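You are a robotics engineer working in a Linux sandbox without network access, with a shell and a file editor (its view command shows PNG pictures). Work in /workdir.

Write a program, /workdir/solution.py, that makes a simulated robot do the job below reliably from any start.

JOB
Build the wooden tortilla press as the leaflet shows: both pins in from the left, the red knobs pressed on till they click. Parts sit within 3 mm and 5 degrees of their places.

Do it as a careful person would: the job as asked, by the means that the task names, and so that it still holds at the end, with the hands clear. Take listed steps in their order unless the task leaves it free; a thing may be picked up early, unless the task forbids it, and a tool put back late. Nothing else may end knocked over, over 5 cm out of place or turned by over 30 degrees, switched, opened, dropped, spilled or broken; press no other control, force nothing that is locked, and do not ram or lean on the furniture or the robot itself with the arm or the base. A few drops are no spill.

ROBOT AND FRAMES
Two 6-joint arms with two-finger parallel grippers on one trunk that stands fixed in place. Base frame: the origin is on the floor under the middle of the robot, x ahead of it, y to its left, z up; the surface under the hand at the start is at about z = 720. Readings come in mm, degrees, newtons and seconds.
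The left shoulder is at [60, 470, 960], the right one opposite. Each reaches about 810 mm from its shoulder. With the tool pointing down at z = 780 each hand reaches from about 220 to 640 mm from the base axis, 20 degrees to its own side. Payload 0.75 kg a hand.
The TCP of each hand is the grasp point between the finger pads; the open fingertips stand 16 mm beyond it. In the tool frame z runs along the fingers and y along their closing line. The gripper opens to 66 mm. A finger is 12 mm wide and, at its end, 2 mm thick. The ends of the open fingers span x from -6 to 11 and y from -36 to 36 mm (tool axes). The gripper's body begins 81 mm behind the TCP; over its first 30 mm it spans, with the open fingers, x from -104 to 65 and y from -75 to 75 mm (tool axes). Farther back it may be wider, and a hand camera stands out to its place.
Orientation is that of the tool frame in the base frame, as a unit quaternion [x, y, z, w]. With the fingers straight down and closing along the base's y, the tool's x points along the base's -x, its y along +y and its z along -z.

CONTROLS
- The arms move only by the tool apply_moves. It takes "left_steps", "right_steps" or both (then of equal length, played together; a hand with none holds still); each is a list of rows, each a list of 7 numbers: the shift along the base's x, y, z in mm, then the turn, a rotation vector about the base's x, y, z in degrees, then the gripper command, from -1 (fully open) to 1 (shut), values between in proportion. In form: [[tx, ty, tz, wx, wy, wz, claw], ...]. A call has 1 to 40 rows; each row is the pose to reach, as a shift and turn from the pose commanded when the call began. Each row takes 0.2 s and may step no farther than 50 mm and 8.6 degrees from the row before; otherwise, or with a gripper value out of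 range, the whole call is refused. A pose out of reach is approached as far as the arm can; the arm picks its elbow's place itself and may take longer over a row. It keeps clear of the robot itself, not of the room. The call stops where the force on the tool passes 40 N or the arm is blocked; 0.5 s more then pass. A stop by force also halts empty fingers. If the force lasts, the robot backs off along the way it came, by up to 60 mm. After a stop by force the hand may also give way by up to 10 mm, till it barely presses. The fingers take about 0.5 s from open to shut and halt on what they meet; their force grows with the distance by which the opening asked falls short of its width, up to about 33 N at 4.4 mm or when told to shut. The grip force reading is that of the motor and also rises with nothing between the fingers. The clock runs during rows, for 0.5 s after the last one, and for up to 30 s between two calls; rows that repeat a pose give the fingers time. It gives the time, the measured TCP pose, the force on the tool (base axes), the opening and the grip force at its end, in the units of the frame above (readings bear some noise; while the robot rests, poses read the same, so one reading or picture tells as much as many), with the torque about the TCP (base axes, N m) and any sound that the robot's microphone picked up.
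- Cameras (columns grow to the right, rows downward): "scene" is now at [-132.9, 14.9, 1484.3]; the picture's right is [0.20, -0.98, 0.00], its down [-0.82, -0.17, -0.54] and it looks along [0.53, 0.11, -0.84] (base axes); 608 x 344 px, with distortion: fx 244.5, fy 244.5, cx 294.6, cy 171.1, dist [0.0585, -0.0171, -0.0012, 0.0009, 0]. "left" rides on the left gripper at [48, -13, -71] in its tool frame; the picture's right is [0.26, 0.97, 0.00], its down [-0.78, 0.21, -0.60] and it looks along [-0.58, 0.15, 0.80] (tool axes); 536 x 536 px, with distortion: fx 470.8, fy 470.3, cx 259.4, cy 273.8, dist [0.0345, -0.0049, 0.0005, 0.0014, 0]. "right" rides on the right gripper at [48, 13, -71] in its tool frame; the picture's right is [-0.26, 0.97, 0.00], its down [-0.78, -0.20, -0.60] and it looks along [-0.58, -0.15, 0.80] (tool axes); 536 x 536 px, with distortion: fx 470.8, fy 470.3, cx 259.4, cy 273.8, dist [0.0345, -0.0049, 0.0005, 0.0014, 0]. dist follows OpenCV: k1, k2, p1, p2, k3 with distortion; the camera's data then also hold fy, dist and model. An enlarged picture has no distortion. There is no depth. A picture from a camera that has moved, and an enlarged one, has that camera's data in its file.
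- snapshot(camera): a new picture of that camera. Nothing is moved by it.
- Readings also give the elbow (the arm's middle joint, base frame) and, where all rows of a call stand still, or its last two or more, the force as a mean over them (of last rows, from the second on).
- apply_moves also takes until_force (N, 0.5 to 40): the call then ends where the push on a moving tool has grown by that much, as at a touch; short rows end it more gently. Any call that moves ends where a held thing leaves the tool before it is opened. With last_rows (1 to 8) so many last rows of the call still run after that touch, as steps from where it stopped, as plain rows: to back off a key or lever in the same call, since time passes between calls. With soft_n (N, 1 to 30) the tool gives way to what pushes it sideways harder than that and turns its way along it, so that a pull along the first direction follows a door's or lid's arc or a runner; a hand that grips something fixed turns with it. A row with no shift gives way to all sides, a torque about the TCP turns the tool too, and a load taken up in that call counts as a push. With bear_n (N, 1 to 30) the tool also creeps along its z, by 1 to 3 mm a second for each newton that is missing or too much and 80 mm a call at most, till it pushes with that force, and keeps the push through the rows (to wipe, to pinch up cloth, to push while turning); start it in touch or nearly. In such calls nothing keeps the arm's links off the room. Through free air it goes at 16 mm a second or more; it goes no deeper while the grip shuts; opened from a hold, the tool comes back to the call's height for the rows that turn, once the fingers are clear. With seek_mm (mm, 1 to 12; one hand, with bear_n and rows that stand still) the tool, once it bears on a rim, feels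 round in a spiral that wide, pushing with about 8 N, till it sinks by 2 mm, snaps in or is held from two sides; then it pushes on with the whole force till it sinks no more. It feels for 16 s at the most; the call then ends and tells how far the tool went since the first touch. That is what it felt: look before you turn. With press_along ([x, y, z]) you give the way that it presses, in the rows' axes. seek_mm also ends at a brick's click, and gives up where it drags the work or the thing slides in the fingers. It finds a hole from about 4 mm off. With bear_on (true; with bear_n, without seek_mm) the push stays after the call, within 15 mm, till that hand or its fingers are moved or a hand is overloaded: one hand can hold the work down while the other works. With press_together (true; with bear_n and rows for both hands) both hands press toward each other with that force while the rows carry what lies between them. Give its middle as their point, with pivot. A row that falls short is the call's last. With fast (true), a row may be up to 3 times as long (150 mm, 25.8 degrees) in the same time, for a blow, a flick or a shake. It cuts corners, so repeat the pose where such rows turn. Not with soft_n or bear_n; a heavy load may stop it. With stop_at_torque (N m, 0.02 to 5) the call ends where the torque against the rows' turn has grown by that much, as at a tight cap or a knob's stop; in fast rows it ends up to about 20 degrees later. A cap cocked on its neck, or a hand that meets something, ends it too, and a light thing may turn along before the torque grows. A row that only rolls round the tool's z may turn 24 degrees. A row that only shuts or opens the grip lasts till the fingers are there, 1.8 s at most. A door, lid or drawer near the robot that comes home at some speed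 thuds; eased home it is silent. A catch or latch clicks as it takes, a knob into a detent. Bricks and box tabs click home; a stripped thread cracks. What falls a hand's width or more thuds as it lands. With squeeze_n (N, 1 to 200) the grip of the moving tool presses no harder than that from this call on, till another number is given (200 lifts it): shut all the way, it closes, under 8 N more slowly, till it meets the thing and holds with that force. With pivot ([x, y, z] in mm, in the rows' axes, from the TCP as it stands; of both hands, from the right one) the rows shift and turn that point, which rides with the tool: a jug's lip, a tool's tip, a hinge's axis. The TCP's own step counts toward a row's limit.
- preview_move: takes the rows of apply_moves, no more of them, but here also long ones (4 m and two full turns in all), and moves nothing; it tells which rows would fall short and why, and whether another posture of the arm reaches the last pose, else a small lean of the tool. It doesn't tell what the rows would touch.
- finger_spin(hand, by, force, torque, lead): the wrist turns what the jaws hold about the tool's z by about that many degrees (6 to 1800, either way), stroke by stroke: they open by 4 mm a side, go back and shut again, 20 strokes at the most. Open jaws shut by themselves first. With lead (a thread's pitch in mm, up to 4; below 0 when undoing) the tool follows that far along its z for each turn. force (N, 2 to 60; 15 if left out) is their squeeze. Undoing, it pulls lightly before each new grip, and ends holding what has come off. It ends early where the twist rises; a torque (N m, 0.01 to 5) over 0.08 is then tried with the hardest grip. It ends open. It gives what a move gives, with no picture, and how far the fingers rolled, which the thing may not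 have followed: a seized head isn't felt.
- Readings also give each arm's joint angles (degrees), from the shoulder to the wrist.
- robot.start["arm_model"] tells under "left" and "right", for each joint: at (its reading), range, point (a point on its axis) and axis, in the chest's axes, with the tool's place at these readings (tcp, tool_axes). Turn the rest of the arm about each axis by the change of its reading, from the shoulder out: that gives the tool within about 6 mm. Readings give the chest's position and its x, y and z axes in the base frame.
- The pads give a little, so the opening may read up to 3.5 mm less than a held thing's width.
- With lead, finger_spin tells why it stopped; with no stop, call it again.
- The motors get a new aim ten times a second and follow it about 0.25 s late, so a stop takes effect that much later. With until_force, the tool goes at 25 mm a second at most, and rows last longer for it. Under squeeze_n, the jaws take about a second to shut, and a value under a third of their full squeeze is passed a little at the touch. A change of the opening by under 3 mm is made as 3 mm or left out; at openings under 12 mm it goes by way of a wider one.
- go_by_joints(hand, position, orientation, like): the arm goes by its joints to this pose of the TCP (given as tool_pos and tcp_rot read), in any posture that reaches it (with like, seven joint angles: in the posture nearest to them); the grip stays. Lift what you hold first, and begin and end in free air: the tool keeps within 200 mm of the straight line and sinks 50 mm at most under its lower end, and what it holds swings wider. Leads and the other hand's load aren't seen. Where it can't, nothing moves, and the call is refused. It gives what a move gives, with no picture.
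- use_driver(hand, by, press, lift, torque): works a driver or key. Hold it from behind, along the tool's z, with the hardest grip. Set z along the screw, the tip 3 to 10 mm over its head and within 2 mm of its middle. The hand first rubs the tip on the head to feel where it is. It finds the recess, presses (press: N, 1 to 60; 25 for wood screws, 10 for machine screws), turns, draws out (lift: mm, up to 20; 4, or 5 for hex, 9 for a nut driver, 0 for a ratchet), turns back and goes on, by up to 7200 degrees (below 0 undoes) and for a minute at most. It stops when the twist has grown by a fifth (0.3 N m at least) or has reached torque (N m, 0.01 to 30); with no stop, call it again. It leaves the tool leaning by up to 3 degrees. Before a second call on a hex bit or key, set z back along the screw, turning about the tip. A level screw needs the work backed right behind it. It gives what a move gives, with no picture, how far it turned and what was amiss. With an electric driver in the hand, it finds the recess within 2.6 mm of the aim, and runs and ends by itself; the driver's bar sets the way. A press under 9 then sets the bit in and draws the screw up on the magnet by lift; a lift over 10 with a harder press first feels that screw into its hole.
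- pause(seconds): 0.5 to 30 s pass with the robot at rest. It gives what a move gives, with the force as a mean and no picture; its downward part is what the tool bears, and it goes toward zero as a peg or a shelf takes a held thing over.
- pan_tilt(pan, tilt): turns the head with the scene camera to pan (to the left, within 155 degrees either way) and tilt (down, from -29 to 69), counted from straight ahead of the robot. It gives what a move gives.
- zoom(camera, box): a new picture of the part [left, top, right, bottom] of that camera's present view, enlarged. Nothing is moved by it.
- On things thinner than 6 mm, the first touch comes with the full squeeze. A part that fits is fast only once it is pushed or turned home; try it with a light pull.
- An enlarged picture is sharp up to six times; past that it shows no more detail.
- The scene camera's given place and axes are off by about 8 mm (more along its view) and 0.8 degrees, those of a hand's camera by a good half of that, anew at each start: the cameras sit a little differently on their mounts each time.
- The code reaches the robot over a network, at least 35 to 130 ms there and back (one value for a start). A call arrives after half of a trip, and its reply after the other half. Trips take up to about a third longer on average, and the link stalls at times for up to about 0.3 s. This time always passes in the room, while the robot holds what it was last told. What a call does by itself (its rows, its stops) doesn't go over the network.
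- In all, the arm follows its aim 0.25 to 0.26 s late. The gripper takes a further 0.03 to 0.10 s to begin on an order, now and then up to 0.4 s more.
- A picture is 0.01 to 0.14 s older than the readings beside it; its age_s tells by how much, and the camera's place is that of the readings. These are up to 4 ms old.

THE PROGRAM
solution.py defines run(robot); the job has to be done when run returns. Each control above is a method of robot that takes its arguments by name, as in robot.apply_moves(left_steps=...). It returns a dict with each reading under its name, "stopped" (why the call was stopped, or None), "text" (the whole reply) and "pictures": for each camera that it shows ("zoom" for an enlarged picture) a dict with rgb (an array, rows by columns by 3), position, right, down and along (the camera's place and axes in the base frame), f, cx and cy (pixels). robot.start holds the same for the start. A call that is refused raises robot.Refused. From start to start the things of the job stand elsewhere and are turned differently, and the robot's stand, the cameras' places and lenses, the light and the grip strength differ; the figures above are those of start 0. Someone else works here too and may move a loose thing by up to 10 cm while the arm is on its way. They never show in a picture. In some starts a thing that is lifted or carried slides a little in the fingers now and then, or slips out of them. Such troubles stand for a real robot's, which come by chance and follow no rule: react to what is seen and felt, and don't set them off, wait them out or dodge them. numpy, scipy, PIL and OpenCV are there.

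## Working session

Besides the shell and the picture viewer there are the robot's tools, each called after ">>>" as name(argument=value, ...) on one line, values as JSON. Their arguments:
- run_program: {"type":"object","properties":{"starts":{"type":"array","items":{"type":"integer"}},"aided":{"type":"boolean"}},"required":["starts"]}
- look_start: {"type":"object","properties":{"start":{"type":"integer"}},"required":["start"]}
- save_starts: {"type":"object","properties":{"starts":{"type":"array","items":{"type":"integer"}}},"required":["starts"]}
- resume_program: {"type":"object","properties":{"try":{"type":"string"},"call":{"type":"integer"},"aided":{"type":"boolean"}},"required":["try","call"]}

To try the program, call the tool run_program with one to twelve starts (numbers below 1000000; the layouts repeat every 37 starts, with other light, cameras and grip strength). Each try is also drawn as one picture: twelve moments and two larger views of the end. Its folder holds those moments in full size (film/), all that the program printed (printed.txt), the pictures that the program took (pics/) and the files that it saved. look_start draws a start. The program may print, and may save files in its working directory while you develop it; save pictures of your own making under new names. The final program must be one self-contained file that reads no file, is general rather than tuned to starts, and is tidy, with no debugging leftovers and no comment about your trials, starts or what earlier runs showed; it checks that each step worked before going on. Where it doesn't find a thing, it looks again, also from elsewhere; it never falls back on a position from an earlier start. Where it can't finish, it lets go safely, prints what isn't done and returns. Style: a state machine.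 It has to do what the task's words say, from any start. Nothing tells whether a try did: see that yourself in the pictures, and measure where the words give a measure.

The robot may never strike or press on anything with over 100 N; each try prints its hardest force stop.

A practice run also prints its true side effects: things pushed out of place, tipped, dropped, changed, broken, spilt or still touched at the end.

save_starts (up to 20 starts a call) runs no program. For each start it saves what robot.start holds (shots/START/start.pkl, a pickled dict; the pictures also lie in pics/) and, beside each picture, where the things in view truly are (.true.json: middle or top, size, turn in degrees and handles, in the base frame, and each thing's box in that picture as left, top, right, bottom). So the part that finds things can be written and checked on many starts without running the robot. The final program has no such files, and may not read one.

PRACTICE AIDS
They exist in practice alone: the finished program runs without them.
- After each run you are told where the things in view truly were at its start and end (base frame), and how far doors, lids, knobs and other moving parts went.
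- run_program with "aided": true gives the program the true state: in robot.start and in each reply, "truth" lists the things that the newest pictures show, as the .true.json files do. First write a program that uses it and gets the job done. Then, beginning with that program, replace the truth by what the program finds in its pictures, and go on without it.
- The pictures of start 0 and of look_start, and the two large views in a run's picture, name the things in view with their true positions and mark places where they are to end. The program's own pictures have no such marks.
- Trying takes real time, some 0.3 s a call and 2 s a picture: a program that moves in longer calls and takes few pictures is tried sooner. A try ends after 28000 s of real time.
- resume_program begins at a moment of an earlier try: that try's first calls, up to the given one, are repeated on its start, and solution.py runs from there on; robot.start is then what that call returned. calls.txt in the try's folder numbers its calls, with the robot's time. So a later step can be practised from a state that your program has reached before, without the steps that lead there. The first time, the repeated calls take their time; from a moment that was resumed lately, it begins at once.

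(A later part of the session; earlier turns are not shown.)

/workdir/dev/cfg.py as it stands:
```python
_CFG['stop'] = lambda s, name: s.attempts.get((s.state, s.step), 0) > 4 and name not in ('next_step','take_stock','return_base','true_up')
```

>>> run_program(starts=[95,38,40,46,48,50,55,67,68,69,70,73])

```text
start 95: the program ran to its end; ended at 1778 s after 945 calls; force stops 1, the hardest at 40 N; side effects: none; picture: runs/044_start95/film.png
truly, at the start (base frame, mm): hinge block middle [678.0, 350.0, 758.0], turned -40.0 degrees; hinge block middle [486.0, 246.0, 758.0], turned -154.0 degrees; lever post middle [551.0, 305.0, 776.0], turned -90.0 degrees; lever post middle [485.0, 305.0, 776.0], turned -90.0 degrees; press lid middle [585.0, -320.0, 753.0], turned -90.0 degrees; pressure bar middle [639.0, 448.0, 735.0], turned 62.0 degrees; press lever middle [586.0, -185.0, 741.0], turned -90.0 degrees; steel pin middle [625.0, 194.0, 745.0], turned -1.0 degrees; steel pin middle [545.0, 194.0, 745.0], turned -1.0 degrees; red knob middle [625.0, -126.0, 743.0], turned -91.0 degrees; red knob middle [545.0, -126.0, 743.0], turned -90.0 degrees; yellow t-shirt middle [585.0, -532.0, 758.0], its own corners (two of the hem, then the upper outer ends) [[587.0, -605.0, 721.0], [577.0, -544.0, 721.0], [671.0, -477.0, 721.0], [505.0, -586.0, 721.0]], the middle of its top edge [587.0, -452.0, 732.0], 18% lying open; press base middle [585.0, 10.0, 743.0], turned -90.0 degrees; tortilla press board middle [585.0, 10.0, 733.0], turned -90.0 degrees
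truly, at the end (base frame, mm): hinge block middle [686.0, -21.0, 772.0], turned -90.0 degrees; hinge block middle [686.0, 42.0, 772.0], turned 90.0 degrees; lever post middle [608.0, 382.0, 745.0], turned -49.0 degrees; lever post middle [487.0, -16.0, 790.0], turned -90.0 degrees; press lid middle [601.0, 11.0, 781.0], turned -90.0 degrees; pressure bar middle [576.0, 11.0, 802.0], turned 90.0 degrees; press lever middle [586.0, 13.0, 821.0], turned -92.0 degrees; steel pin middle [626.0, 195.0, 745.0], turned -180.0 degrees; steel pin middle [685.0, 13.0, 784.0], turned 180.0 degrees; red knob middle [626.0, -125.0, 743.0], turned -89.0 degrees; red knob middle [685.0, -42.0, 784.0], turned 0.0 degrees; yellow t-shirt middle [585.0, -532.0, 758.0], its own corners (two of the hem, then the upper outer ends) [[587.0, -605.0, 721.0], [577.0, -544.0, 721.0], [671.0, -477.0, 721.0], [505.0, -586.0, 721.0]], the middle of its top edge [587.0, -452.0, 732.0], 18% lying open
mate (lever pin): the pin does not go in
take_stock (lever pin): the post is not where it was put
pick (left lever post): no grasp suits the post
pick (left lever post): no grasp suits the post
pick (left lever post): no grasp suits the post
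pick (left lever post): no grasp suits the post
pick (left lever post): no grasp suits the post
pick (left lever post): no grasp suits the post
pick (left lever post): no grasp suits the post
Not done: left lever post, lever pin, lever knob

start 38: the program ran to its end; ended at 1631 s after 929 calls; force stops 0; side effects: none; picture: runs/044_start38/film.png
truly, at the start (base frame, mm): hinge block middle [732.0, 252.0, 749.0], turned -5.0 degrees; hinge block middle [619.0, 305.0, 758.0], turned -90.0 degrees; lever post middle [551.0, 305.0, 776.0], turned -90.0 degrees; lever post middle [492.0, 264.0, 776.0], turned 70.0 degrees; press lid middle [585.0, -320.0, 753.0], turned -90.0 degrees; pressure bar middle [614.0, 436.0, 736.0], turned -105.0 degrees; press lever middle [586.0, -185.0, 741.0], turned -90.0 degrees; steel pin middle [625.0, 194.0, 745.0], turned -2.0 degrees; steel pin middle [545.0, 194.0, 745.0], turned -2.0 degrees; red knob middle [625.0, -126.0, 743.0], turned -94.0 degrees; red knob middle [545.0, -126.0, 743.0], turned -93.0 degrees; press base middle [585.0, 10.0, 743.0], turned -90.0 degrees; tortilla press board middle [585.0, 10.0, 733.0], turned -90.0 degrees
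truly, at the end (base frame, mm): hinge block middle [687.0, 41.0, 772.0], turned -90.0 degrees; hinge block middle [687.0, -22.0, 772.0], turned -90.0 degrees; lever post middle [488.0, -17.0, 790.0], turned -91.0 degrees; lever post middle [487.0, 38.0, 790.0], turned 90.0 degrees; press lid middle [602.0, 10.0, 781.0], turned -90.0 degrees; pressure bar middle [577.0, 11.0, 802.0], turned -90.0 degrees; press lever middle [588.0, 9.0, 821.0], turned -91.0 degrees; steel pin middle [487.0, 13.0, 820.0], turned -180.0 degrees; steel pin middle [687.0, 12.0, 784.0], turned 180.0 degrees; red knob middle [488.0, -42.0, 820.0], turned -180.0 degrees; red knob middle [687.0, -43.0, 784.0], turned 180.0 degrees; yellow t-shirt middle [585.0, -532.0, 758.0], its own corners (two of the hem, then the upper outer ends) [[587.0, -605.0, 721.0], [577.0, -544.0, 721.0], [671.0, -477.0, 721.0], [505.0, -586.0, 721.0]], the middle of its top edge [587.0, -452.0, 732.0], 18% lying open
mate (lid): the left hand met something on its way
mate (lid): the lid has slipped from the fingers
The tortilla press is built.

start 40: the program ran to its end; ended at 1256 s after 773 calls; force stops 1, the hardest at 40 N; side effects: none; picture: runs/044_start40/film.png
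truly, at the start (base frame, mm): hinge block middle [668.0, 347.0, 758.0], turned -157.0 degrees; hinge block middle [569.0, 305.0, 758.0], turned -90.0 degrees; lever post middle [501.0, 305.0, 776.0], turned -90.0 degrees; lever post middle [435.0, 305.0, 776.0], turned -90.0 degrees; press lid middle [535.0, -320.0, 753.0], turned -90.0 degrees; pressure bar middle [532.0, 444.0, 735.0], turned -42.0 degrees; press lever middle [536.0, -185.0, 741.0], turned -90.0 degrees; steel pin middle [575.0, 194.0, 745.0], turned -2.0 degrees; steel pin middle [495.0, 194.0, 745.0], turned -2.0 degrees; red knob middle [575.0, -126.0, 743.0], turned -91.0 degrees; red knob middle [495.0, -125.0, 743.0], turned -90.0 degrees; press base middle [535.0, 10.0, 743.0], turned -90.0 degrees; tortilla press board middle [535.0, 10.0, 733.0], turned -90.0 degrees
truly, at the end (base frame, mm): hinge block middle [638.0, -20.0, 772.0], turned 90.0 degrees; hinge block middle [637.0, 43.0, 772.0], turned -90.0 degrees; lever post middle [438.0, 37.0, 790.0], turned -90.0 degrees; lever post middle [438.0, -18.0, 790.0], turned -89.0 degrees; press lid middle [552.0, 11.0, 781.0], turned -89.0 degrees; pressure bar middle [526.0, 10.0, 802.0], turned -89.0 degrees; press lever middle [538.0, 10.0, 821.0], turned -89.0 degrees; steel pin middle [437.0, 13.0, 820.0], turned -180.0 degrees; steel pin middle [637.0, 14.0, 784.0], turned -180.0 degrees; red knob middle [438.0, -43.0, 820.0], turned -180.0 degrees; red knob middle [637.0, -42.0, 784.0], turned 0.0 degrees; yellow t-shirt middle [535.0, -532.0, 758.0], its own corners (two of the hem, then the upper outer ends) [[537.0, -605.0, 721.0], [527.0, -544.0, 721.0], [621.0, -477.0, 721.0], [455.0, -586.0, 721.0]], the middle of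 its top edge [537.0, -452.0, 732.0], 18% lying open
The tortilla press is built.

start 46: the program ran to its end; ended at 1707 s after 1012 calls; force stops 0; side effects: none; picture: runs/044_start46/film.png
truly, at the start (base frame, mm): hinge block middle [599.0, 434.0, 758.0], turned -93.0 degrees; hinge block middle [584.0, 223.0, 758.0], turned -7.0 degrees; lever post middle [551.0, 305.0, 776.0], turned -90.0 degrees; lever post middle [485.0, 305.0, 776.0], turned -90.0 degrees; press lid middle [585.0, -320.0, 753.0], turned -90.0 degrees; pressure bar middle [667.0, 415.0, 736.0], turned 163.0 degrees; press lever middle [586.0, -185.0, 741.0], turned -90.0 degrees; steel pin middle [625.0, 194.0, 745.0], turned -2.0 degrees; steel pin middle [545.0, 194.0, 745.0], turned -2.0 degrees; red knob middle [625.0, -126.0, 743.0], turned -94.0 degrees; red knob middle [545.0, -126.0, 743.0], turned -93.0 degrees; press base middle [585.0, 10.0, 743.0], turned -90.0 degrees; tortilla press board middle [585.0, 10.0, 733.0], turned -90.0 degrees
truly, at the end (base frame, mm): hinge block middle [688.0, -21.0, 772.0], turned -90.0 degrees; hinge block middle [688.0, 42.0, 772.0], turned -90.0 degrees; lever post middle [488.0, 37.0, 790.0], turned -90.0 degrees; lever post middle [488.0, -17.0, 790.0], turned -90.0 degrees; press lid middle [602.0, 11.0, 781.0], turned -90.0 degrees; pressure bar middle [576.0, 11.0, 802.0], turned 90.0 degrees; press lever middle [588.0, 10.0, 821.0], turned -90.0 degrees; steel pin middle [488.0, 12.0, 820.0], turned 180.0 degrees; steel pin middle [687.0, 13.0, 784.0], turned 0.0 degrees; red knob middle [488.0, -43.0, 820.0], turned 179.0 degrees; red knob middle [687.0, -43.0, 784.0], turned 0.0 degrees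; yellow t-shirt middle [585.0, -532.0, 758.0], its own corners (two of the hem, then the upper outer ends) [[587.0, -605.0, 721.0], [577.0, -544.0, 721.0], [671.0, -477.0, 721.0], [505.0, -586.0, 721.0]], the middle of its top edge [587.0, -452.0, 732.0], 18% lying open
mate (lid): the lid has shifted in the fingers
set_aside (lever knob): the right arm cannot reach along its line
The tortilla press is built.

start 48: the program ran to its end; ended at 1841 s after 1021 calls; force stops 0; side effects: none; picture: runs/044_start48/film.png
truly, at the start (base frame, mm): hinge block middle [718.0, 349.0, 758.0], turned -137.0 degrees; hinge block middle [619.0, 305.0, 758.0], turned -90.0 degrees; lever post middle [490.0, 223.0, 776.0], turned 5.0 degrees; lever post middle [485.0, 305.0, 776.0], turned -90.0 degrees; press lid middle [585.0, -320.0, 753.0], turned -90.0 degrees; pressure bar middle [540.0, 455.0, 734.0], turned 43.0 degrees; press lever middle [586.0, -185.0, 741.0], turned -90.0 degrees; steel pin middle [625.0, 194.0, 745.0], turned -1.0 degrees; steel pin middle [545.0, 194.0, 745.0], turned -1.0 degrees; red knob middle [625.0, -126.0, 743.0], turned -91.0 degrees; red knob middle [545.0, -126.0, 743.0], turned -90.0 degrees; press base middle [585.0, 10.0, 743.0], turned -90.0 degrees; tortilla press board middle [585.0, 10.0, 733.0], turned -90.0 degrees
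truly, at the end (base frame, mm): hinge block middle [687.0, 40.0, 772.0], turned -90.0 degrees; hinge block middle [687.0, -22.0, 772.0], turned -90.0 degrees; lever post middle [488.0, -19.0, 790.0], turned -90.0 degrees; lever post middle [488.0, 37.0, 790.0], turned -91.0 degrees; press lid middle [602.0, 8.0, 781.0], turned -89.0 degrees; pressure bar middle [577.0, 8.0, 802.0], turned 90.0 degrees; press lever middle [589.0, 9.0, 821.0], turned -90.0 degrees; steel pin middle [488.0, 12.0, 820.0], turned -180.0 degrees; steel pin middle [687.0, 11.0, 784.0], turned 0.0 degrees; red knob middle [488.0, -44.0, 820.0], turned -180.0 degrees; red knob middle [687.0, -44.0, 784.0], turned 0.0 degrees; yellow t-shirt middle [585.0, -532.0, 758.0], its own corners (two of the hem, then the upper outer ends) [[587.0, -605.0, 721.0], [577.0, -544.0, 721.0], [671.0, -477.0, 721.0], [505.0, -586.0, 721.0]], the middle of its top edge [587.0, -452.0, 732.0], 18% lying open
The tortilla press is built.

start 50: the program ran to its end; ended at 2092 s after 1032 calls; force stops 0; side effects: none; picture: runs/044_start50/film.png
truly, at the start (base frame, mm): hinge block middle [698.0, 364.0, 758.0], turned 85.0 degrees; hinge block middle [619.0, 305.0, 758.0], turned -90.0 degrees; lever post middle [551.0, 305.0, 776.0], turned -90.0 degrees; lever post middle [486.0, 237.0, 776.0], turned -15.0 degrees; press lid middle [585.0, -320.0, 753.0], turned -90.0 degrees; pressure bar middle [575.0, 418.0, 736.0], turned -144.0 degrees; press lever middle [586.0, -185.0, 741.0], turned -90.0 degrees; steel pin middle [625.0, 194.0, 745.0], turned -2.0 degrees; steel pin middle [545.0, 194.0, 745.0], turned -2.0 degrees; red knob middle [625.0, -126.0, 743.0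], turned -94.0 degrees; red knob middle [545.0, -126.0, 743.0], turned -93.0 degrees; press base middle [585.0, 10.0, 743.0], turned -90.0 degrees; tortilla press board middle [585.0, 10.0, 733.0], turned -90.0 degrees
truly, at the end (base frame, mm): hinge block middle [687.0, -22.0, 772.0], turned 90.0 degrees; hinge block middle [687.0, 41.0, 772.0], turned -90.0 degrees; lever post middle [669.0, 382.0, 745.0], turned 18.0 degrees; lever post middle [487.0, -17.0, 790.0], turned -90.0 degrees; press lid middle [601.0, 9.0, 781.0], turned -90.0 degrees; pressure bar middle [576.0, 10.0, 802.0], turned -90.0 degrees; press lever middle [584.0, 10.0, 821.0], turned -170.0 degrees; steel pin middle [625.0, 196.0, 745.0], turned 0.0 degrees; steel pin middle [686.0, 12.0, 784.0], turned 0.0 degrees; red knob middle [627.0, -125.0, 743.0], turned -90.0 degrees; red knob middle [686.0, -44.0, 784.0], turned 0.0 degrees; yellow t-shirt middle [585.0, -532.0, 758.0], its own corners (two of the hem, then the upper outer ends) [[587.0, -605.0, 721.0], [577.0, -544.0, 721.0], [671.0, -477.0, 721.0], [505.0, -586.0, 721.0]], the middle of its top edge [587.0, -452.0, 732.0], 18% lying open
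drawing back: the left hand met something
mate (pressure bar): the bar has slipped from the fingers
mate (lever): the right hand met something on its way
mate (lever): the lever has slipped from the fingers
mate (lever pin): the pin does not go in
mate (lever pin): the pin does not go in
take_stock (lever pin): the post is not where it was put
pick (left lever post): no grasp suits the post
pick (left lever post): no grasp suits the post
pick (left lever post): no grasp suits the post
pick (left lever post): no grasp suits the post
pick (left lever post): no grasp suits the post
pick (left lever post): no grasp suits the post
Not done: left lever post, lever, lever pin, lever knob

start 55: the program ran to its end; ended at 1291 s after 769 calls; force stops 0; side effects: none; picture: runs/044_start55/film.png
truly, at the start (base frame, mm): hinge block middle [583.0, 446.0, 731.0], turned 63.0 degrees; hinge block middle [569.0, 255.0, 758.0], turned -90.0 degrees; lever post middle [501.0, 255.0, 776.0], turned -90.0 degrees; lever post middle [435.0, 255.0, 776.0], turned -90.0 degrees; press lid middle [536.0, -370.0, 753.0], turned -90.0 degrees; pressure bar middle [479.0, 391.0, 736.0], turned 10.0 degrees; press lever middle [536.0, -235.0, 741.0], turned -90.0 degrees; steel pin middle [575.0, 144.0, 745.0], turned -2.0 degrees; steel pin middle [495.0, 144.0, 745.0], turned -2.0 degrees; red knob middle [575.0, -175.0, 743.0], turned -90.0 degrees; red knob middle [495.0, -175.0, 743.0], turned -90.0 degrees; press base middle [535.0, -40.0, 743.0], turned -90.0 degrees; tortilla press board middle [535.0, -40.0, 733.0], turned -90.0 degrees
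truly, at the end (base frame, mm): hinge block middle [637.0, -8.0, 772.0], turned -90.0 degrees; hinge block middle [637.0, -71.0, 772.0], turned -90.0 degrees; lever post middle [438.0, -67.0, 790.0], turned -91.0 degrees; lever post middle [437.0, -13.0, 790.0], turned -90.0 degrees; press lid middle [552.0, -40.0, 781.0], turned -90.0 degrees; pressure bar middle [526.0, -41.0, 802.0], turned -90.0 degrees; press lever middle [538.0, -41.0, 821.0], turned -91.0 degrees; steel pin middle [437.0, -37.0, 820.0], turned 0.0 degrees; steel pin middle [637.0, -37.0, 784.0], turned 0.0 degrees; red knob middle [438.0, -93.0, 820.0], turned 0.0 degrees; red knob middle [637.0, -93.0, 784.0], turned -180.0 degrees; yellow t-shirt middle [535.0, -582.0, 758.0], its own corners (two of the hem, then the upper outer ends) [[537.0, -655.0, 721.0], [527.0, -594.0, 721.0], [621.0, -527.0, 721.0], [455.0, -636.0, 721.0]], the middle of its top edge [537.0, -502.0, 732.0], 18% lying open
The tortilla press is built.

start 67: the program ran to its end; ended at 1559 s after 922 calls; force stops 0; side effects: none; picture: runs/044_start67/film.png
truly, at the start (base frame, mm): hinge block middle [639.0, 381.0, 758.0], turned -58.0 degrees; hinge block middle [569.0, 255.0, 758.0], turned -90.0 degrees; lever post middle [501.0, 255.0, 776.0], turned -90.0 degrees; lever post middle [445.0, 220.0, 776.0], turned 68.0 degrees; press lid middle [535.0, -370.0, 753.0], turned -90.0 degrees; pressure bar middle [467.0, 374.0, 736.0], turned 18.0 degrees; press lever middle [536.0, -235.0, 741.0], turned -90.0 degrees; steel pin middle [575.0, 144.0, 745.0], turned -2.0 degrees; steel pin middle [495.0, 144.0, 745.0], turned -2.0 degrees; red knob middle [575.0, -176.0, 743.0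], turned -94.0 degrees; red knob middle [495.0, -176.0, 743.0], turned -93.0 degrees; press base middle [535.0, -40.0, 743.0], turned -90.0 degrees; tortilla press board middle [535.0, -40.0, 733.0], turned -90.0 degrees
truly, at the end (base frame, mm): hinge block middle [638.0, -72.0, 772.0], turned -90.0 degrees; hinge block middle [638.0, -9.0, 772.0], turned -90.0 degrees; lever post middle [438.0, -69.0, 790.0], turned -90.0 degrees; lever post middle [438.0, -14.0, 790.0], turned 90.0 degrees; press lid middle [552.0, -42.0, 781.0], turned -90.0 degrees; pressure bar middle [527.0, -42.0, 802.0], turned 91.0 degrees; press lever middle [539.0, -43.0, 821.0], turned -91.0 degrees; steel pin middle [438.0, -38.0, 820.0], turned 180.0 degrees; steel pin middle [637.0, -38.0, 784.0], turned 0.0 degrees; red knob middle [438.0, -94.0, 820.0], turned 180.0 degrees; red knob middle [637.0, -94.0, 784.0], turned 180.0 degrees; yellow t-shirt middle [535.0, -582.0, 758.0], its own corners (two of the hem, then the upper outer ends) [[537.0, -655.0, 721.0], [527.0, -594.0, 721.0], [621.0, -527.0, 721.0], [455.0, -636.0, 721.0]], the middle of its top edge [537.0, -502.0, 732.0], 18% lying open
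The tortilla press is built.

start 68: the program ran to its end; ended at 1553 s after 875 calls; force stops 0; side effects: none; picture: runs/044_start68/film.png
truly, at the start (base frame, mm): hinge block middle [732.0, 260.0, 749.0], turned -176.0 degrees; hinge block middle [619.0, 305.0, 758.0], turned -90.0 degrees; lever post middle [551.0, 305.0, 776.0], turned -90.0 degrees; lever post middle [494.0, 239.0, 776.0], turned -22.0 degrees; press lid middle [585.0, -320.0, 753.0], turned -90.0 degrees; pressure bar middle [632.0, 405.0, 736.0], turned 9.0 degrees; press lever middle [586.0, -185.0, 741.0], turned -90.0 degrees; steel pin middle [625.0, 194.0, 745.0], turned -2.0 degrees; steel pin middle [545.0, 194.0, 745.0], turned -2.0 degrees; red knob middle [625.0, -126.0, 743.0], turned -94.0 degrees; red knob middle [545.0, -126.0, 743.0], turned -93.0 degrees; press base middle [585.0, 10.0, 743.0], turned -90.0 degrees; tortilla press board middle [585.0, 10.0, 733.0], turned -90.0 degrees
truly, at the end (base frame, mm): hinge block middle [688.0, 42.0, 772.0], turned 90.0 degrees; hinge block middle [688.0, -21.0, 772.0], turned -90.0 degrees; lever post middle [488.0, 38.0, 790.0], turned -90.0 degrees; lever post middle [489.0, -17.0, 790.0], turned -91.0 degrees; press lid middle [603.0, 10.0, 781.0], turned -90.0 degrees; pressure bar middle [578.0, 11.0, 802.0], turned 90.0 degrees; press lever middle [590.0, 10.0, 821.0], turned -90.0 degrees; steel pin middle [489.0, 13.0, 820.0], turned 180.0 degrees; steel pin middle [687.0, 13.0, 784.0], turned 0.0 degrees; red knob middle [489.0, -42.0, 820.0], turned 180.0 degrees; red knob middle [687.0, -43.0, 784.0], turned 0.0 degrees; yellow t-shirt middle [585.0, -532.0, 758.0], its own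 corners (two of the hem, then the upper outer ends) [[587.0, -605.0, 721.0], [577.0, -544.0, 721.0], [671.0, -477.0, 721.0], [505.0, -586.0, 721.0]], the middle of its top edge [587.0, -452.0, 732.0], 18% lying open
The tortilla press is built.

start 69: the program ran to its end; ended at 1615 s after 929 calls; force stops 0; side effects: none; picture: runs/044_start69/film.png
truly, at the start (base frame, mm): hinge block middle [655.0, 243.0, 758.0], turned -10.0 degrees; hinge block middle [569.0, 305.0, 758.0], turned -90.0 degrees; lever post middle [501.0, 305.0, 776.0], turned -90.0 degrees; lever post middle [432.0, 226.0, 776.0], turned -130.0 degrees; press lid middle [535.0, -320.0, 753.0], turned -90.0 degrees; pressure bar middle [540.0, 439.0, 736.0], turned -7.0 degrees; press lever middle [536.0, -185.0, 741.0], turned -90.0 degrees; steel pin middle [575.0, 194.0, 745.0], turned -2.0 degrees; steel pin middle [495.0, 194.0, 745.0], turned -2.0 degrees; red knob middle [575.0, -126.0, 743.0], turned -94.0 degrees; red knob middle [495.0, -126.0, 743.0], turned -93.0 degrees; press base middle [535.0, 10.0, 743.0], turned -90.0 degrees; tortilla press board middle [535.0, 10.0, 733.0], turned -90.0 degrees
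truly, at the end (base frame, mm): hinge block middle [638.0, -22.0, 772.0], turned -90.0 degrees; hinge block middle [638.0, 41.0, 772.0], turned -90.0 degrees; lever post middle [438.0, -17.0, 790.0], turned -91.0 degrees; lever post middle [438.0, 38.0, 790.0], turned 90.0 degrees; press lid middle [552.0, 9.0, 781.0], turned -90.0 degrees; pressure bar middle [527.0, 9.0, 802.0], turned -90.0 degrees; press lever middle [538.0, 9.0, 821.0], turned -91.0 degrees; steel pin middle [437.0, 13.0, 820.0], turned 179.0 degrees; steel pin middle [637.0, 13.0, 784.0], turned 180.0 degrees; red knob middle [437.0, -42.0, 820.0], turned 179.0 degrees; red knob middle [637.0, -43.0, 784.0], turned 180.0 degrees; yellow t-shirt middle [535.0, -532.0, 758.0], its own corners (two of the hem, then the upper outer ends) [[537.0, -605.0, 721.0], [527.0, -544.0, 721.0], [621.0, -477.0, 721.0], [455.0, -586.0, 721.0]], the middle of its top edge [537.0, -452.0, 732.0], 18% lying open
The tortilla press is built.

start 70: the program ran to its end; ended at 1470 s after 854 calls; force stops 0; side effects: none; picture: runs/044_start70/film.png
truly, at the start (base frame, mm): hinge block middle [552.0, 415.0, 758.0], turned -109.0 degrees; hinge block middle [569.0, 305.0, 758.0], turned -90.0 degrees; lever post middle [501.0, 305.0, 776.0], turned -90.0 degrees; lever post middle [441.0, 223.0, 776.0], turned -99.0 degrees; press lid middle [536.0, -320.0, 753.0], turned -90.0 degrees; pressure bar middle [624.0, 437.0, 736.0], turned -24.0 degrees; press lever middle [536.0, -185.0, 741.0], turned -90.0 degrees; steel pin middle [575.0, 194.0, 745.0], turned -2.0 degrees; steel pin middle [495.0, 194.0, 745.0], turned -2.0 degrees; red knob middle [575.0, -125.0, 743.0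], turned -94.0 degrees; red knob middle [495.0, -125.0, 743.0], turned -93.0 degrees; press base middle [535.0, 10.0, 743.0], turned -90.0 degrees; tortilla press board middle [535.0, 10.0, 733.0], turned -90.0 degrees
truly, at the end (base frame, mm): hinge block middle [637.0, -21.0, 772.0], turned -90.0 degrees; hinge block middle [637.0, 42.0, 772.0], turned -90.0 degrees; lever post middle [437.0, 38.0, 790.0], turned -90.0 degrees; lever post middle [437.0, -18.0, 790.0], turned -91.0 degrees; press lid middle [551.0, 11.0, 781.0], turned -90.0 degrees; pressure bar middle [526.0, 11.0, 802.0], turned -90.0 degrees; press lever middle [538.0, 10.0, 821.0], turned -90.0 degrees; steel pin middle [437.0, 13.0, 820.0], turned 180.0 degrees; steel pin middle [636.0, 13.0, 784.0], turned -180.0 degrees; red knob middle [437.0, -42.0, 820.0], turned 180.0 degrees; red knob middle [637.0, -42.0, 784.0], turned 0.0 degrees; yellow t-shirt middle [535.0, -532.0, 758.0], its own corners (two of the hem, then the upper outer ends) [[537.0, -605.0, 721.0], [527.0, -544.0, 721.0], [621.0, -477.0, 721.0], [455.0, -586.0, 721.0]], the middle of its top edge [537.0, -452.0, 732.0], 18% lying open
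The tortilla press is built.

start 73: the program ran to its end; ended at 1524 s after 889 calls; force stops 0; side effects: none; picture: runs/044_start73/film.png
truly, at the start (base frame, mm): hinge block middle [692.0, 310.0, 758.0], turned 148.0 degrees; hinge block middle [619.0, 255.0, 758.0], turned -90.0 degrees; lever post middle [551.0, 255.0, 776.0], turned -90.0 degrees; lever post middle [485.0, 255.0, 776.0], turned -90.0 degrees; press lid middle [585.0, -370.0, 753.0], turned -90.0 degrees; pressure bar middle [609.0, 405.0, 734.0], turned -131.0 degrees; press lever middle [586.0, -235.0, 741.0], turned -90.0 degrees; steel pin middle [625.0, 144.0, 745.0], turned -1.0 degrees; steel pin middle [545.0, 144.0, 745.0], turned -1.0 degrees; red knob middle [625.0, -176.0, 743.0], turned -91.0 degrees; red knob middle [545.0, -176.0, 743.0], turned -90.0 degrees; press base middle [585.0, -40.0, 743.0], turned -90.0 degrees; tortilla press board middle [585.0, -40.0, 733.0], turned -90.0 degrees
truly, at the end (base frame, mm): hinge block middle [686.0, -71.0, 772.0], turned 90.0 degrees; hinge block middle [686.0, -9.0, 772.0], turned -90.0 degrees; lever post middle [486.0, -12.0, 790.0], turned -91.0 degrees; lever post middle [486.0, -67.0, 790.0], turned -90.0 degrees; press lid middle [600.0, -41.0, 781.0], turned -90.0 degrees; pressure bar middle [575.0, -41.0, 802.0], turned -89.0 degrees; press lever middle [586.0, -40.0, 821.0], turned -90.0 degrees; steel pin middle [485.0, -36.0, 820.0], turned -180.0 degrees; steel pin middle [685.0, -37.0, 784.0], turned 0.0 degrees; red knob middle [485.0, -91.0, 820.0], turned -180.0 degrees; red knob middle [685.0, -93.0, 784.0], turned 0.0 degrees; yellow t-shirt middle [585.0, -582.0, 758.0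], its own corners (two of the hem, then the upper outer ends) [[587.0, -655.0, 721.0], [577.0, -594.0, 721.0], [671.0, -527.0, 721.0], [505.0, -636.0, 721.0]], the middle of its top edge [587.0, -502.0, 732.0], 18% lying open
The tortilla press is built.
```

```bash
cd /workdir; ls runs/044_start95 runs/044_start95/film; ls runs/044_start95/pics | wc -l; du -sh /workdir; cat dev/stash.sh; head -5 runs/044_start95/calls.txt
```

```text
runs/044_start95:
calls.txt
film
film.png
pics
printed.txt
solution.py

runs/044_start95/film:
00_0s.png
01_59s.png
02_95s.png
03_180s.png
04_270s.png
05_375s.png
06_552s.png
07_776s.png
08_1010s.png
09_1304s.png
10_1529s.png
11_1778s.png
758
2.5G	/workdir
#!/bin/bash
# moves the heavy look dumps and overlays out of /workdir
for d in /workdir/runs/*_start*; do n=$(basename $d); mkdir -p /tmp/heavy/$n/st
  ls $d/st/look* >/dev/null 2>&1 && mv $d/st/look* /tmp/heavy/$n/st/
  [ -d $d/ov ] && [ ! -L $d/ov ] && { rm -rf /tmp/heavy/$n/ov; mv $d/ov /tmp/heavy/$n/; }
  [ -d $d/pics ] && [ ! -L $d/pics ] && { rm -rf /tmp/heavy/$n/pics; mv $d/pics /tmp/heavy/$n/; }
done; du -sh /workdir
1 0.8 s go_by_joints
2 1.6 s go_by_joints
3 5.6 s apply_moves
4 6.8 s pan_tilt
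5 6.9 s zoom
```

View /workdir/runs/044_start95/film.png

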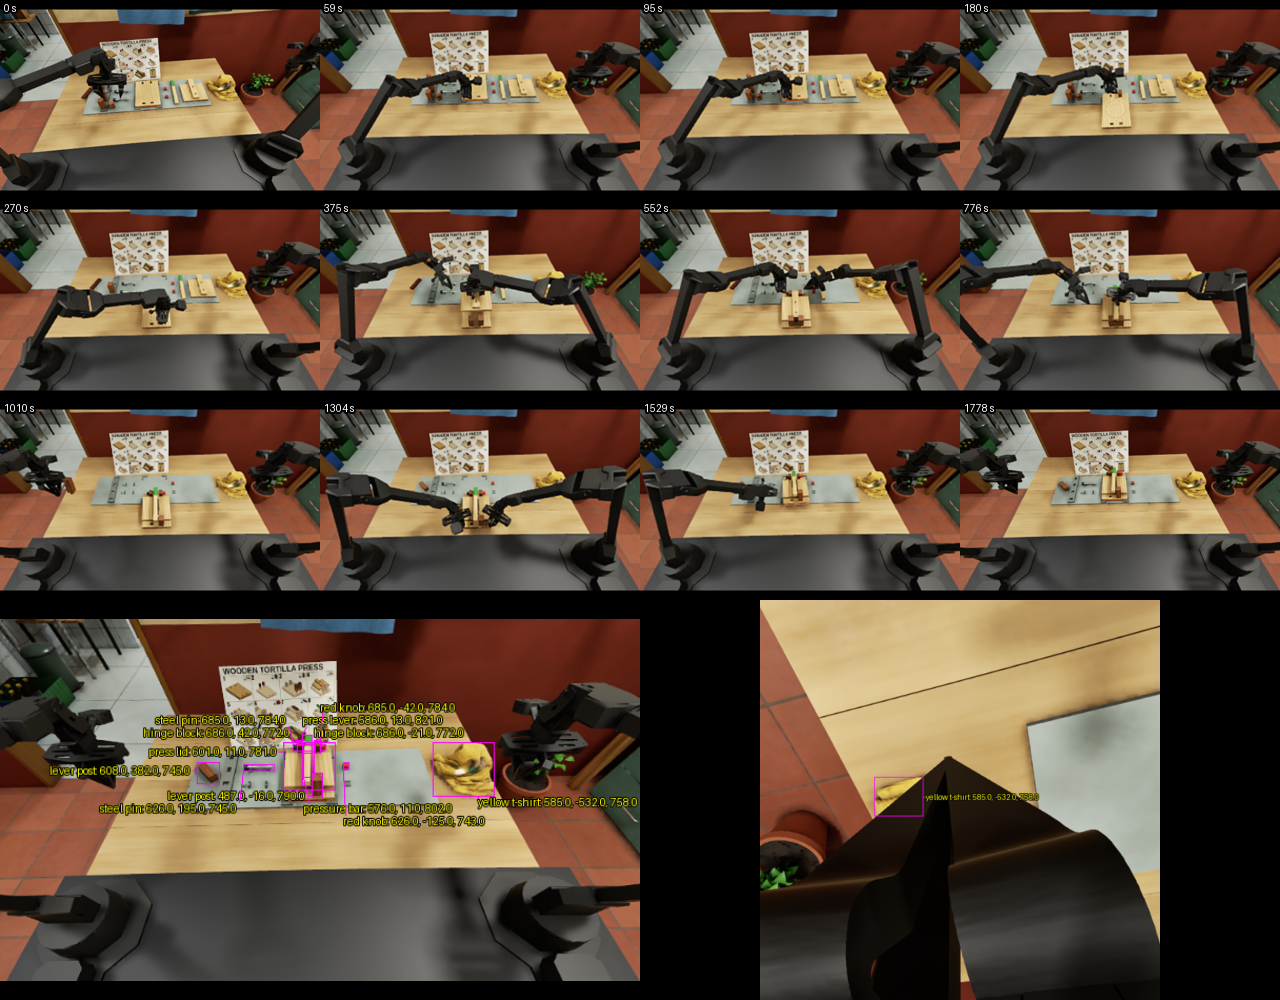

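View /workdir/runs/044_start50/film.png

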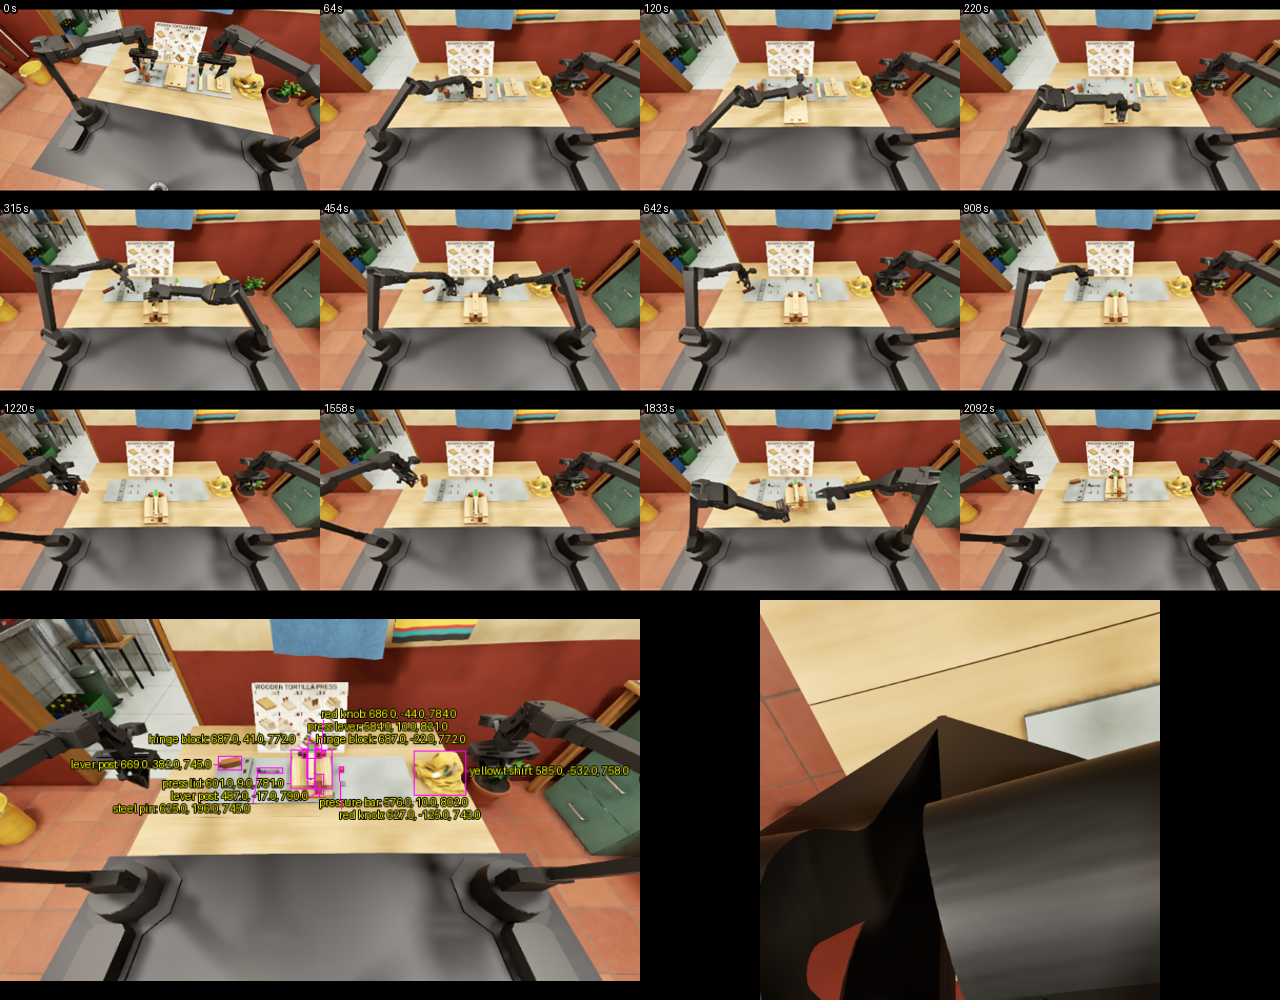

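```bash
cd /workdir; dev/stash.sh; ls /tmp/heavy/044_start95/pics | sed -n '1,12p'; awk '$2>820 && $2<1040' runs/044_start95/calls.txt | tr '\n' ';' | sed 's/apply_moves/mv/g; s/ s / /g'; df -h /tmp | tail -1; cat dev/res.sh; cat dev/x4.py; cat dev/build.sh
```

```text
1.1G	/workdir
000_left.json
000_left.png
000_right.json
000_right.png
000_scene.json
000_scene.png
006_zoom.json
006_zoom.png
007_zoom.json
007_zoom.png
008_zoom.json
008_zoom.png
489 821.2 mv;490 822.4 mv;491 823.6 mv;492 825.0 mv;493 825.1 zoom;494 825.2 zoom;495 825.3 zoom;496 828.6 mv;497 828.7 zoom;498 828.8 zoom;499 828.9 zoom;500 847.3 mv;501 851.1 mv;502 851.2 zoom;503 851.3 zoom;504 853.5 mv;505 854.9 mv;506 856.3 mv;507 858.3 mv;508 859.6 mv;509 861.0 mv;510 863.3 mv;511 863.4 zoom;512 863.5 zoom;513 877.1 mv;514 877.2 zoom;515 877.3 zoom;516 877.4 zoom;517 880.6 mv;518 881.8 mv;519 883.0 mv;520 884.2 mv;521 885.4 mv;522 886.6 mv;523 886.7 zoom;524 886.8 zoom;525 886.9 zoom;526 889.5 mv;527 890.7 mv;528 895.7 mv;529 895.8 zoom;530 895.9 zoom;531 899.6 mv;532 899.8 zoom;533 899.9 zoom;534 903.6 mv;535 904.8 mv;536 906.2 mv;537 907.7 mv;538 909.1 mv;539 910.5 mv;540 911.9 mv;541 912.0 zoom;542 912.1 zoom;543 914.2 mv;544 915.6 mv;545 915.7 zoom;546 915.8 zoom;547 919.4 mv;548 920.8 mv;549 922.4 mv;550 923.6 mv;551 924.8 mv;552 924.9 zoom;553 925.0 zoom;554 927.1 mv;555 928.5 mv;556 930.0 mv;557 931.2 mv;558 931.3 zoom;559 931.4 zoom;560 933.6 mv;561 940.7 mv;562 942.1 mv;563 943.5 mv;564 943.6 zoom;565 943.7 zoom;566 946.1 mv;567 953.1 mv;568 954.3 mv;569 954.4 zoom;570 954.5 zoom;571 956.8 mv;572 958.4 mv;573 960.0 mv;574 961.4 mv;575 961.5 zoom;576 961.6 zoom;577 964.0 mv;578 965.4 mv;579 966.8 mv;580 966.9 zoom;581 967.0 zoom;582 969.2 mv;583 976.2 mv;584 977.6 mv;585 979.1 mv;586 979.2 zoom;587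 979.3 zoom;588 981.6 mv;589 988.6 mv;590 990.0 mv;591 991.4 mv;592 991.5 zoom;593 991.6 zoom;594 993.9 mv;595 996.5 mv;596 999.9 mv;597 1005.0 mv;598 1010.3 mv;599 1010.4 zoom;600 1010.7 zoom;601 1012.3 zoom;602 1012.7 zoom;603 1014.3 zoom;604 1020.0 mv;605 1020.1 zoom;606 1020.2 zoom;/dev/vda        252G   23G   59G  29% /
#!/bin/bash
# res.sh RUN CALL_STATE [stop-expression] [fix-body]
cd /workdir; r=$1; [[ $r == *_* ]] && d=$(printf %03d ${r%_*})_start${r#*_} || d=$(printf %03d $r)_*; f=$(ls /workdir/runs/$d/st/state$2*.pkl | head -1); echo $f
cat > dev/cfg.py <<EOT
_CFG['stop'] = lambda s, name: (s.attempts.get((s.state, s.step), 0) > 3 and name not in ('next_step', 'take_stock', 'return_base', 'true_up')) or (${3:-False})
_CFG['resume'] = '$f'
def _fix(job):
    ${4:-pass}
_CFG['fix'] = _fix
EOT
dev/build.sh dev/x4.py dev/cfg.py

# ---- dev wrapper
_CFG = dict(stop=None, resume=None)
def _rel(job, body):
    T = inv(job.base.pose) @ body.pose
    return '%s %s' % (T[:3, 3], turn_of(T))
def _wrap(cls, name, after=None):
    f = getattr(cls, name)
    def g(s, *a, **k):
        n0 = _DEV['n']
        try: r = f(s, *a, **k)
        except Trouble as e:
            _say('  !', name, e); raise
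        if after: after(s, r, n0, *a, **k)
        return r
    setattr(cls, name, g)
def _sd(job, body, other, point): return np.sqrt(np.diag(job.belief.doubt(body, other, point)))
def _after_watch(s, r, n0, moved):
    arm = s.arm; part = arm.held; nose = carry(part.pose, MATINGS[part.kind].nose)
    _say('  watch', r, 'nose', carry(inv(s.seat(s.step)), nose) - MATINGS[part.kind].nose, 'ang %.1f' % s.misfit(s.step, part)[2], 'sd', _sd(s, part, s.base, nose), 'F', arm.force, 'gap', arm.gap)
_wrap(Job, 'watch', _after_watch)
_wrap(Job, 'look_at_base', lambda s, r, n0, *a: _say('  base', s.base.local[:3, 3], turn_of(s.base.local), 'ends', s.bench.base_ends.round(1).tolist()))
_wrap(Job, 'plan', lambda s, r, n0, parts: _say('  plan', r[0].kind, r[0].middle, r[1].arm.name, 'cost %.1f+%.1f' % (r[1].cost, r[1].grasp.cost), 'z', r[1].tool[:3, 2].round(2).tolist(), 'open', r[1].opening, 'tip', carry(r[1].grasp.pose, FINGERTIP)))
_wrap(Job, 'release', lambda s, r, n0, st, part, parent: _say('  released', _rel(s, part)))
_wrap(Rig, 'settle', lambda s, r, n0, arm, T, nose=FINGERTIP, *a, **k: _say('  settle', arm.name[0], _DEV['n'] - n0, 'calls miss', carry(T, nose) - carry(arm.pose, nose), 'ang %.1f' % apart(T, arm.pose)[1], 'F', arm.force))
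_wrap(Rig, 'press', lambda s, r, n0, goals, *a, **k: _say('  press', _DEV['n'] - n0, 'calls', *('%s miss %s F %s' % (arm.name[0], carry(T, nose) - carry(arm.pose, nose), arm.force) for arm, (T, nose, _) in goals.items())))
_wrap(Rig, 'grip', lambda s, r, n0, arm, opening: _say('  grip', arm.name[0], opening, '->', arm.gap))
_wrap(Rig, 'travel', lambda s, r, n0, arm, T: _say('  travel', arm.name[0], carry(arm.pose, FINGERTIP), 'miss %.1f %.1f' % apart(T, arm.pose), 'q', arm.q.round(0)))
class _Stop(BaseException): pass
_NAMES = dict(block='hinge block', post='lever post', lid='press lid', bar='pressure bar', lever='press lever', pin='steel pin', knob='red knob', base='press base')
def _truth(s, every):
    things = _DEV['truth']['things'] if isinstance(_DEV['truth'], dict) else _DEV['truth']
    out = []
    for part in [s.base, *list(s.placed.values())[0 if every else -2:]]:
        same = [np.array(t.get('centre', (0, 0, 0))) - part.middle for t in things if t['name'] == _NAMES[part.kind]]
        if same and min(map(length, same)) < 25: out.append('%s %s' % (part.kind, min(same, key=length)))
    _say('  truth-belief', *out)
def _state(name):
    f = getattr(Job, name)
    def g(s):
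        _say('=====', name, s.step.name, s.attempts.get((s.state, s.step)), 'cpu %.0f' % _time.process_time())
        if name in ('next_step', 'true_up', 'report'):
            for step, part in list(s.placed.items())[-1 if name == 'next_step' else 0:]:
                _say('  placed', step.name, _rel(s, part), 'misfit', np.array(s.misfit(step, part)))
        if name in ('next_step', 'return_base', 'report') and _DEV['truth']: _truth(s, name != 'next_step')
        _dump('state%04d_%s' % (_DEV['n'], name), s)
        if _CFG['stop'] and _CFG['stop'](s, name): raise _Stop
        try: return f(s)
        except Trouble as e:
            _say('  TROUBLE', e); raise
        except Exception:
            import traceback; _say('  TROUBLE crash', traceback.format_exc()); raise
    setattr(Job, name, g)
for _n in 'survey draw_base next_step take_stock pick set_aside mate push_home let_go return_base true_up report'.split(): _state(_n)
def run(robot):
    _register()
    if _CFG['resume']:
        job = _pickle.load(open(_CFG['resume'], 'rb')); job.rig.robot = robot
        new = {s.name: s for s in STEPS}; job.step = new[job.step.name]; job.attempts = collections.Counter()
        job.placed = {new[s.name]: p for s, p in job.placed.items()}; job.clicked = {new[s.name] for s in job.clicked}
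        _DEV['n'] = int(_os.path.basename(_CFG['resume'])[5:9])
        if _CFG.get('fix'): _CFG['fix'](job)
    else: job = Job(robot)
    _DEV['job'] = job
    try: job.run()
    except _Stop: _say('stopped by request')
    except Exception:
        import traceback; _say(traceback.format_exc()); raise
#!/bin/bash
# build.sh extra.py : sections + harness + an experiment
cd /workdir; cat src/[a-y]_*.py src/z_dev.py "$@" > solution.py; python3 -m py_compile solution.py && wc -l solution.py
```

```bash
cd /workdir; ls /tmp/heavy/044_start95/pics/*.png | wc -l; ls /tmp/heavy/044_start95/pics/*.png | tail -2; grep -c zoom runs/044_start95/calls.txt; cat > /tmp/p.py <<'E'
import sys,glob,cv2,numpy as np
run=sys.argv[1]; size=int(sys.argv[2]); cols=int(sys.argv[3])
calls=[int(l.split()[0]) for l in open('/workdir/runs/%s/calls.txt'%run) if 'zoom' in l]
files=sorted(glob.glob('/tmp/heavy/%s/pics/*_zoom.png'%run),key=lambda f:int(f.split('/')[-1].split('_')[0]))
print(len(calls),len(files))
m=dict(zip(calls,files)); ims=[]
for c in map(int,sys.argv[4:]):
    im=cv2.imread(m[c]); h,w=im.shape[:2]
    if w>h: im=im[:,(w-h)//2:(w+h)//2]
    im=cv2.resize(im,(size,size),interpolation=cv2.INTER_AREA); cv2.putText(im,str(c),(4,18),0,.6,(255,255,0),2); ims.append(im)
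while len(ims)%cols: ims.append(ims[0]*0)
cv2.imwrite('/tmp/m.png',np.vstack([np.hstack(ims[i:i+cols]) for i in range(0,len(ims),cols)]))
E
python3 /tmp/p.py 044_start95 400 4 542 546 553 559 565 570 576 581 587 593 592 600
```

```text
379
/tmp/heavy/044_start95/pics/998_zoom.png
/tmp/heavy/044_start95/pics/999_zoom.png
376
376 376
```

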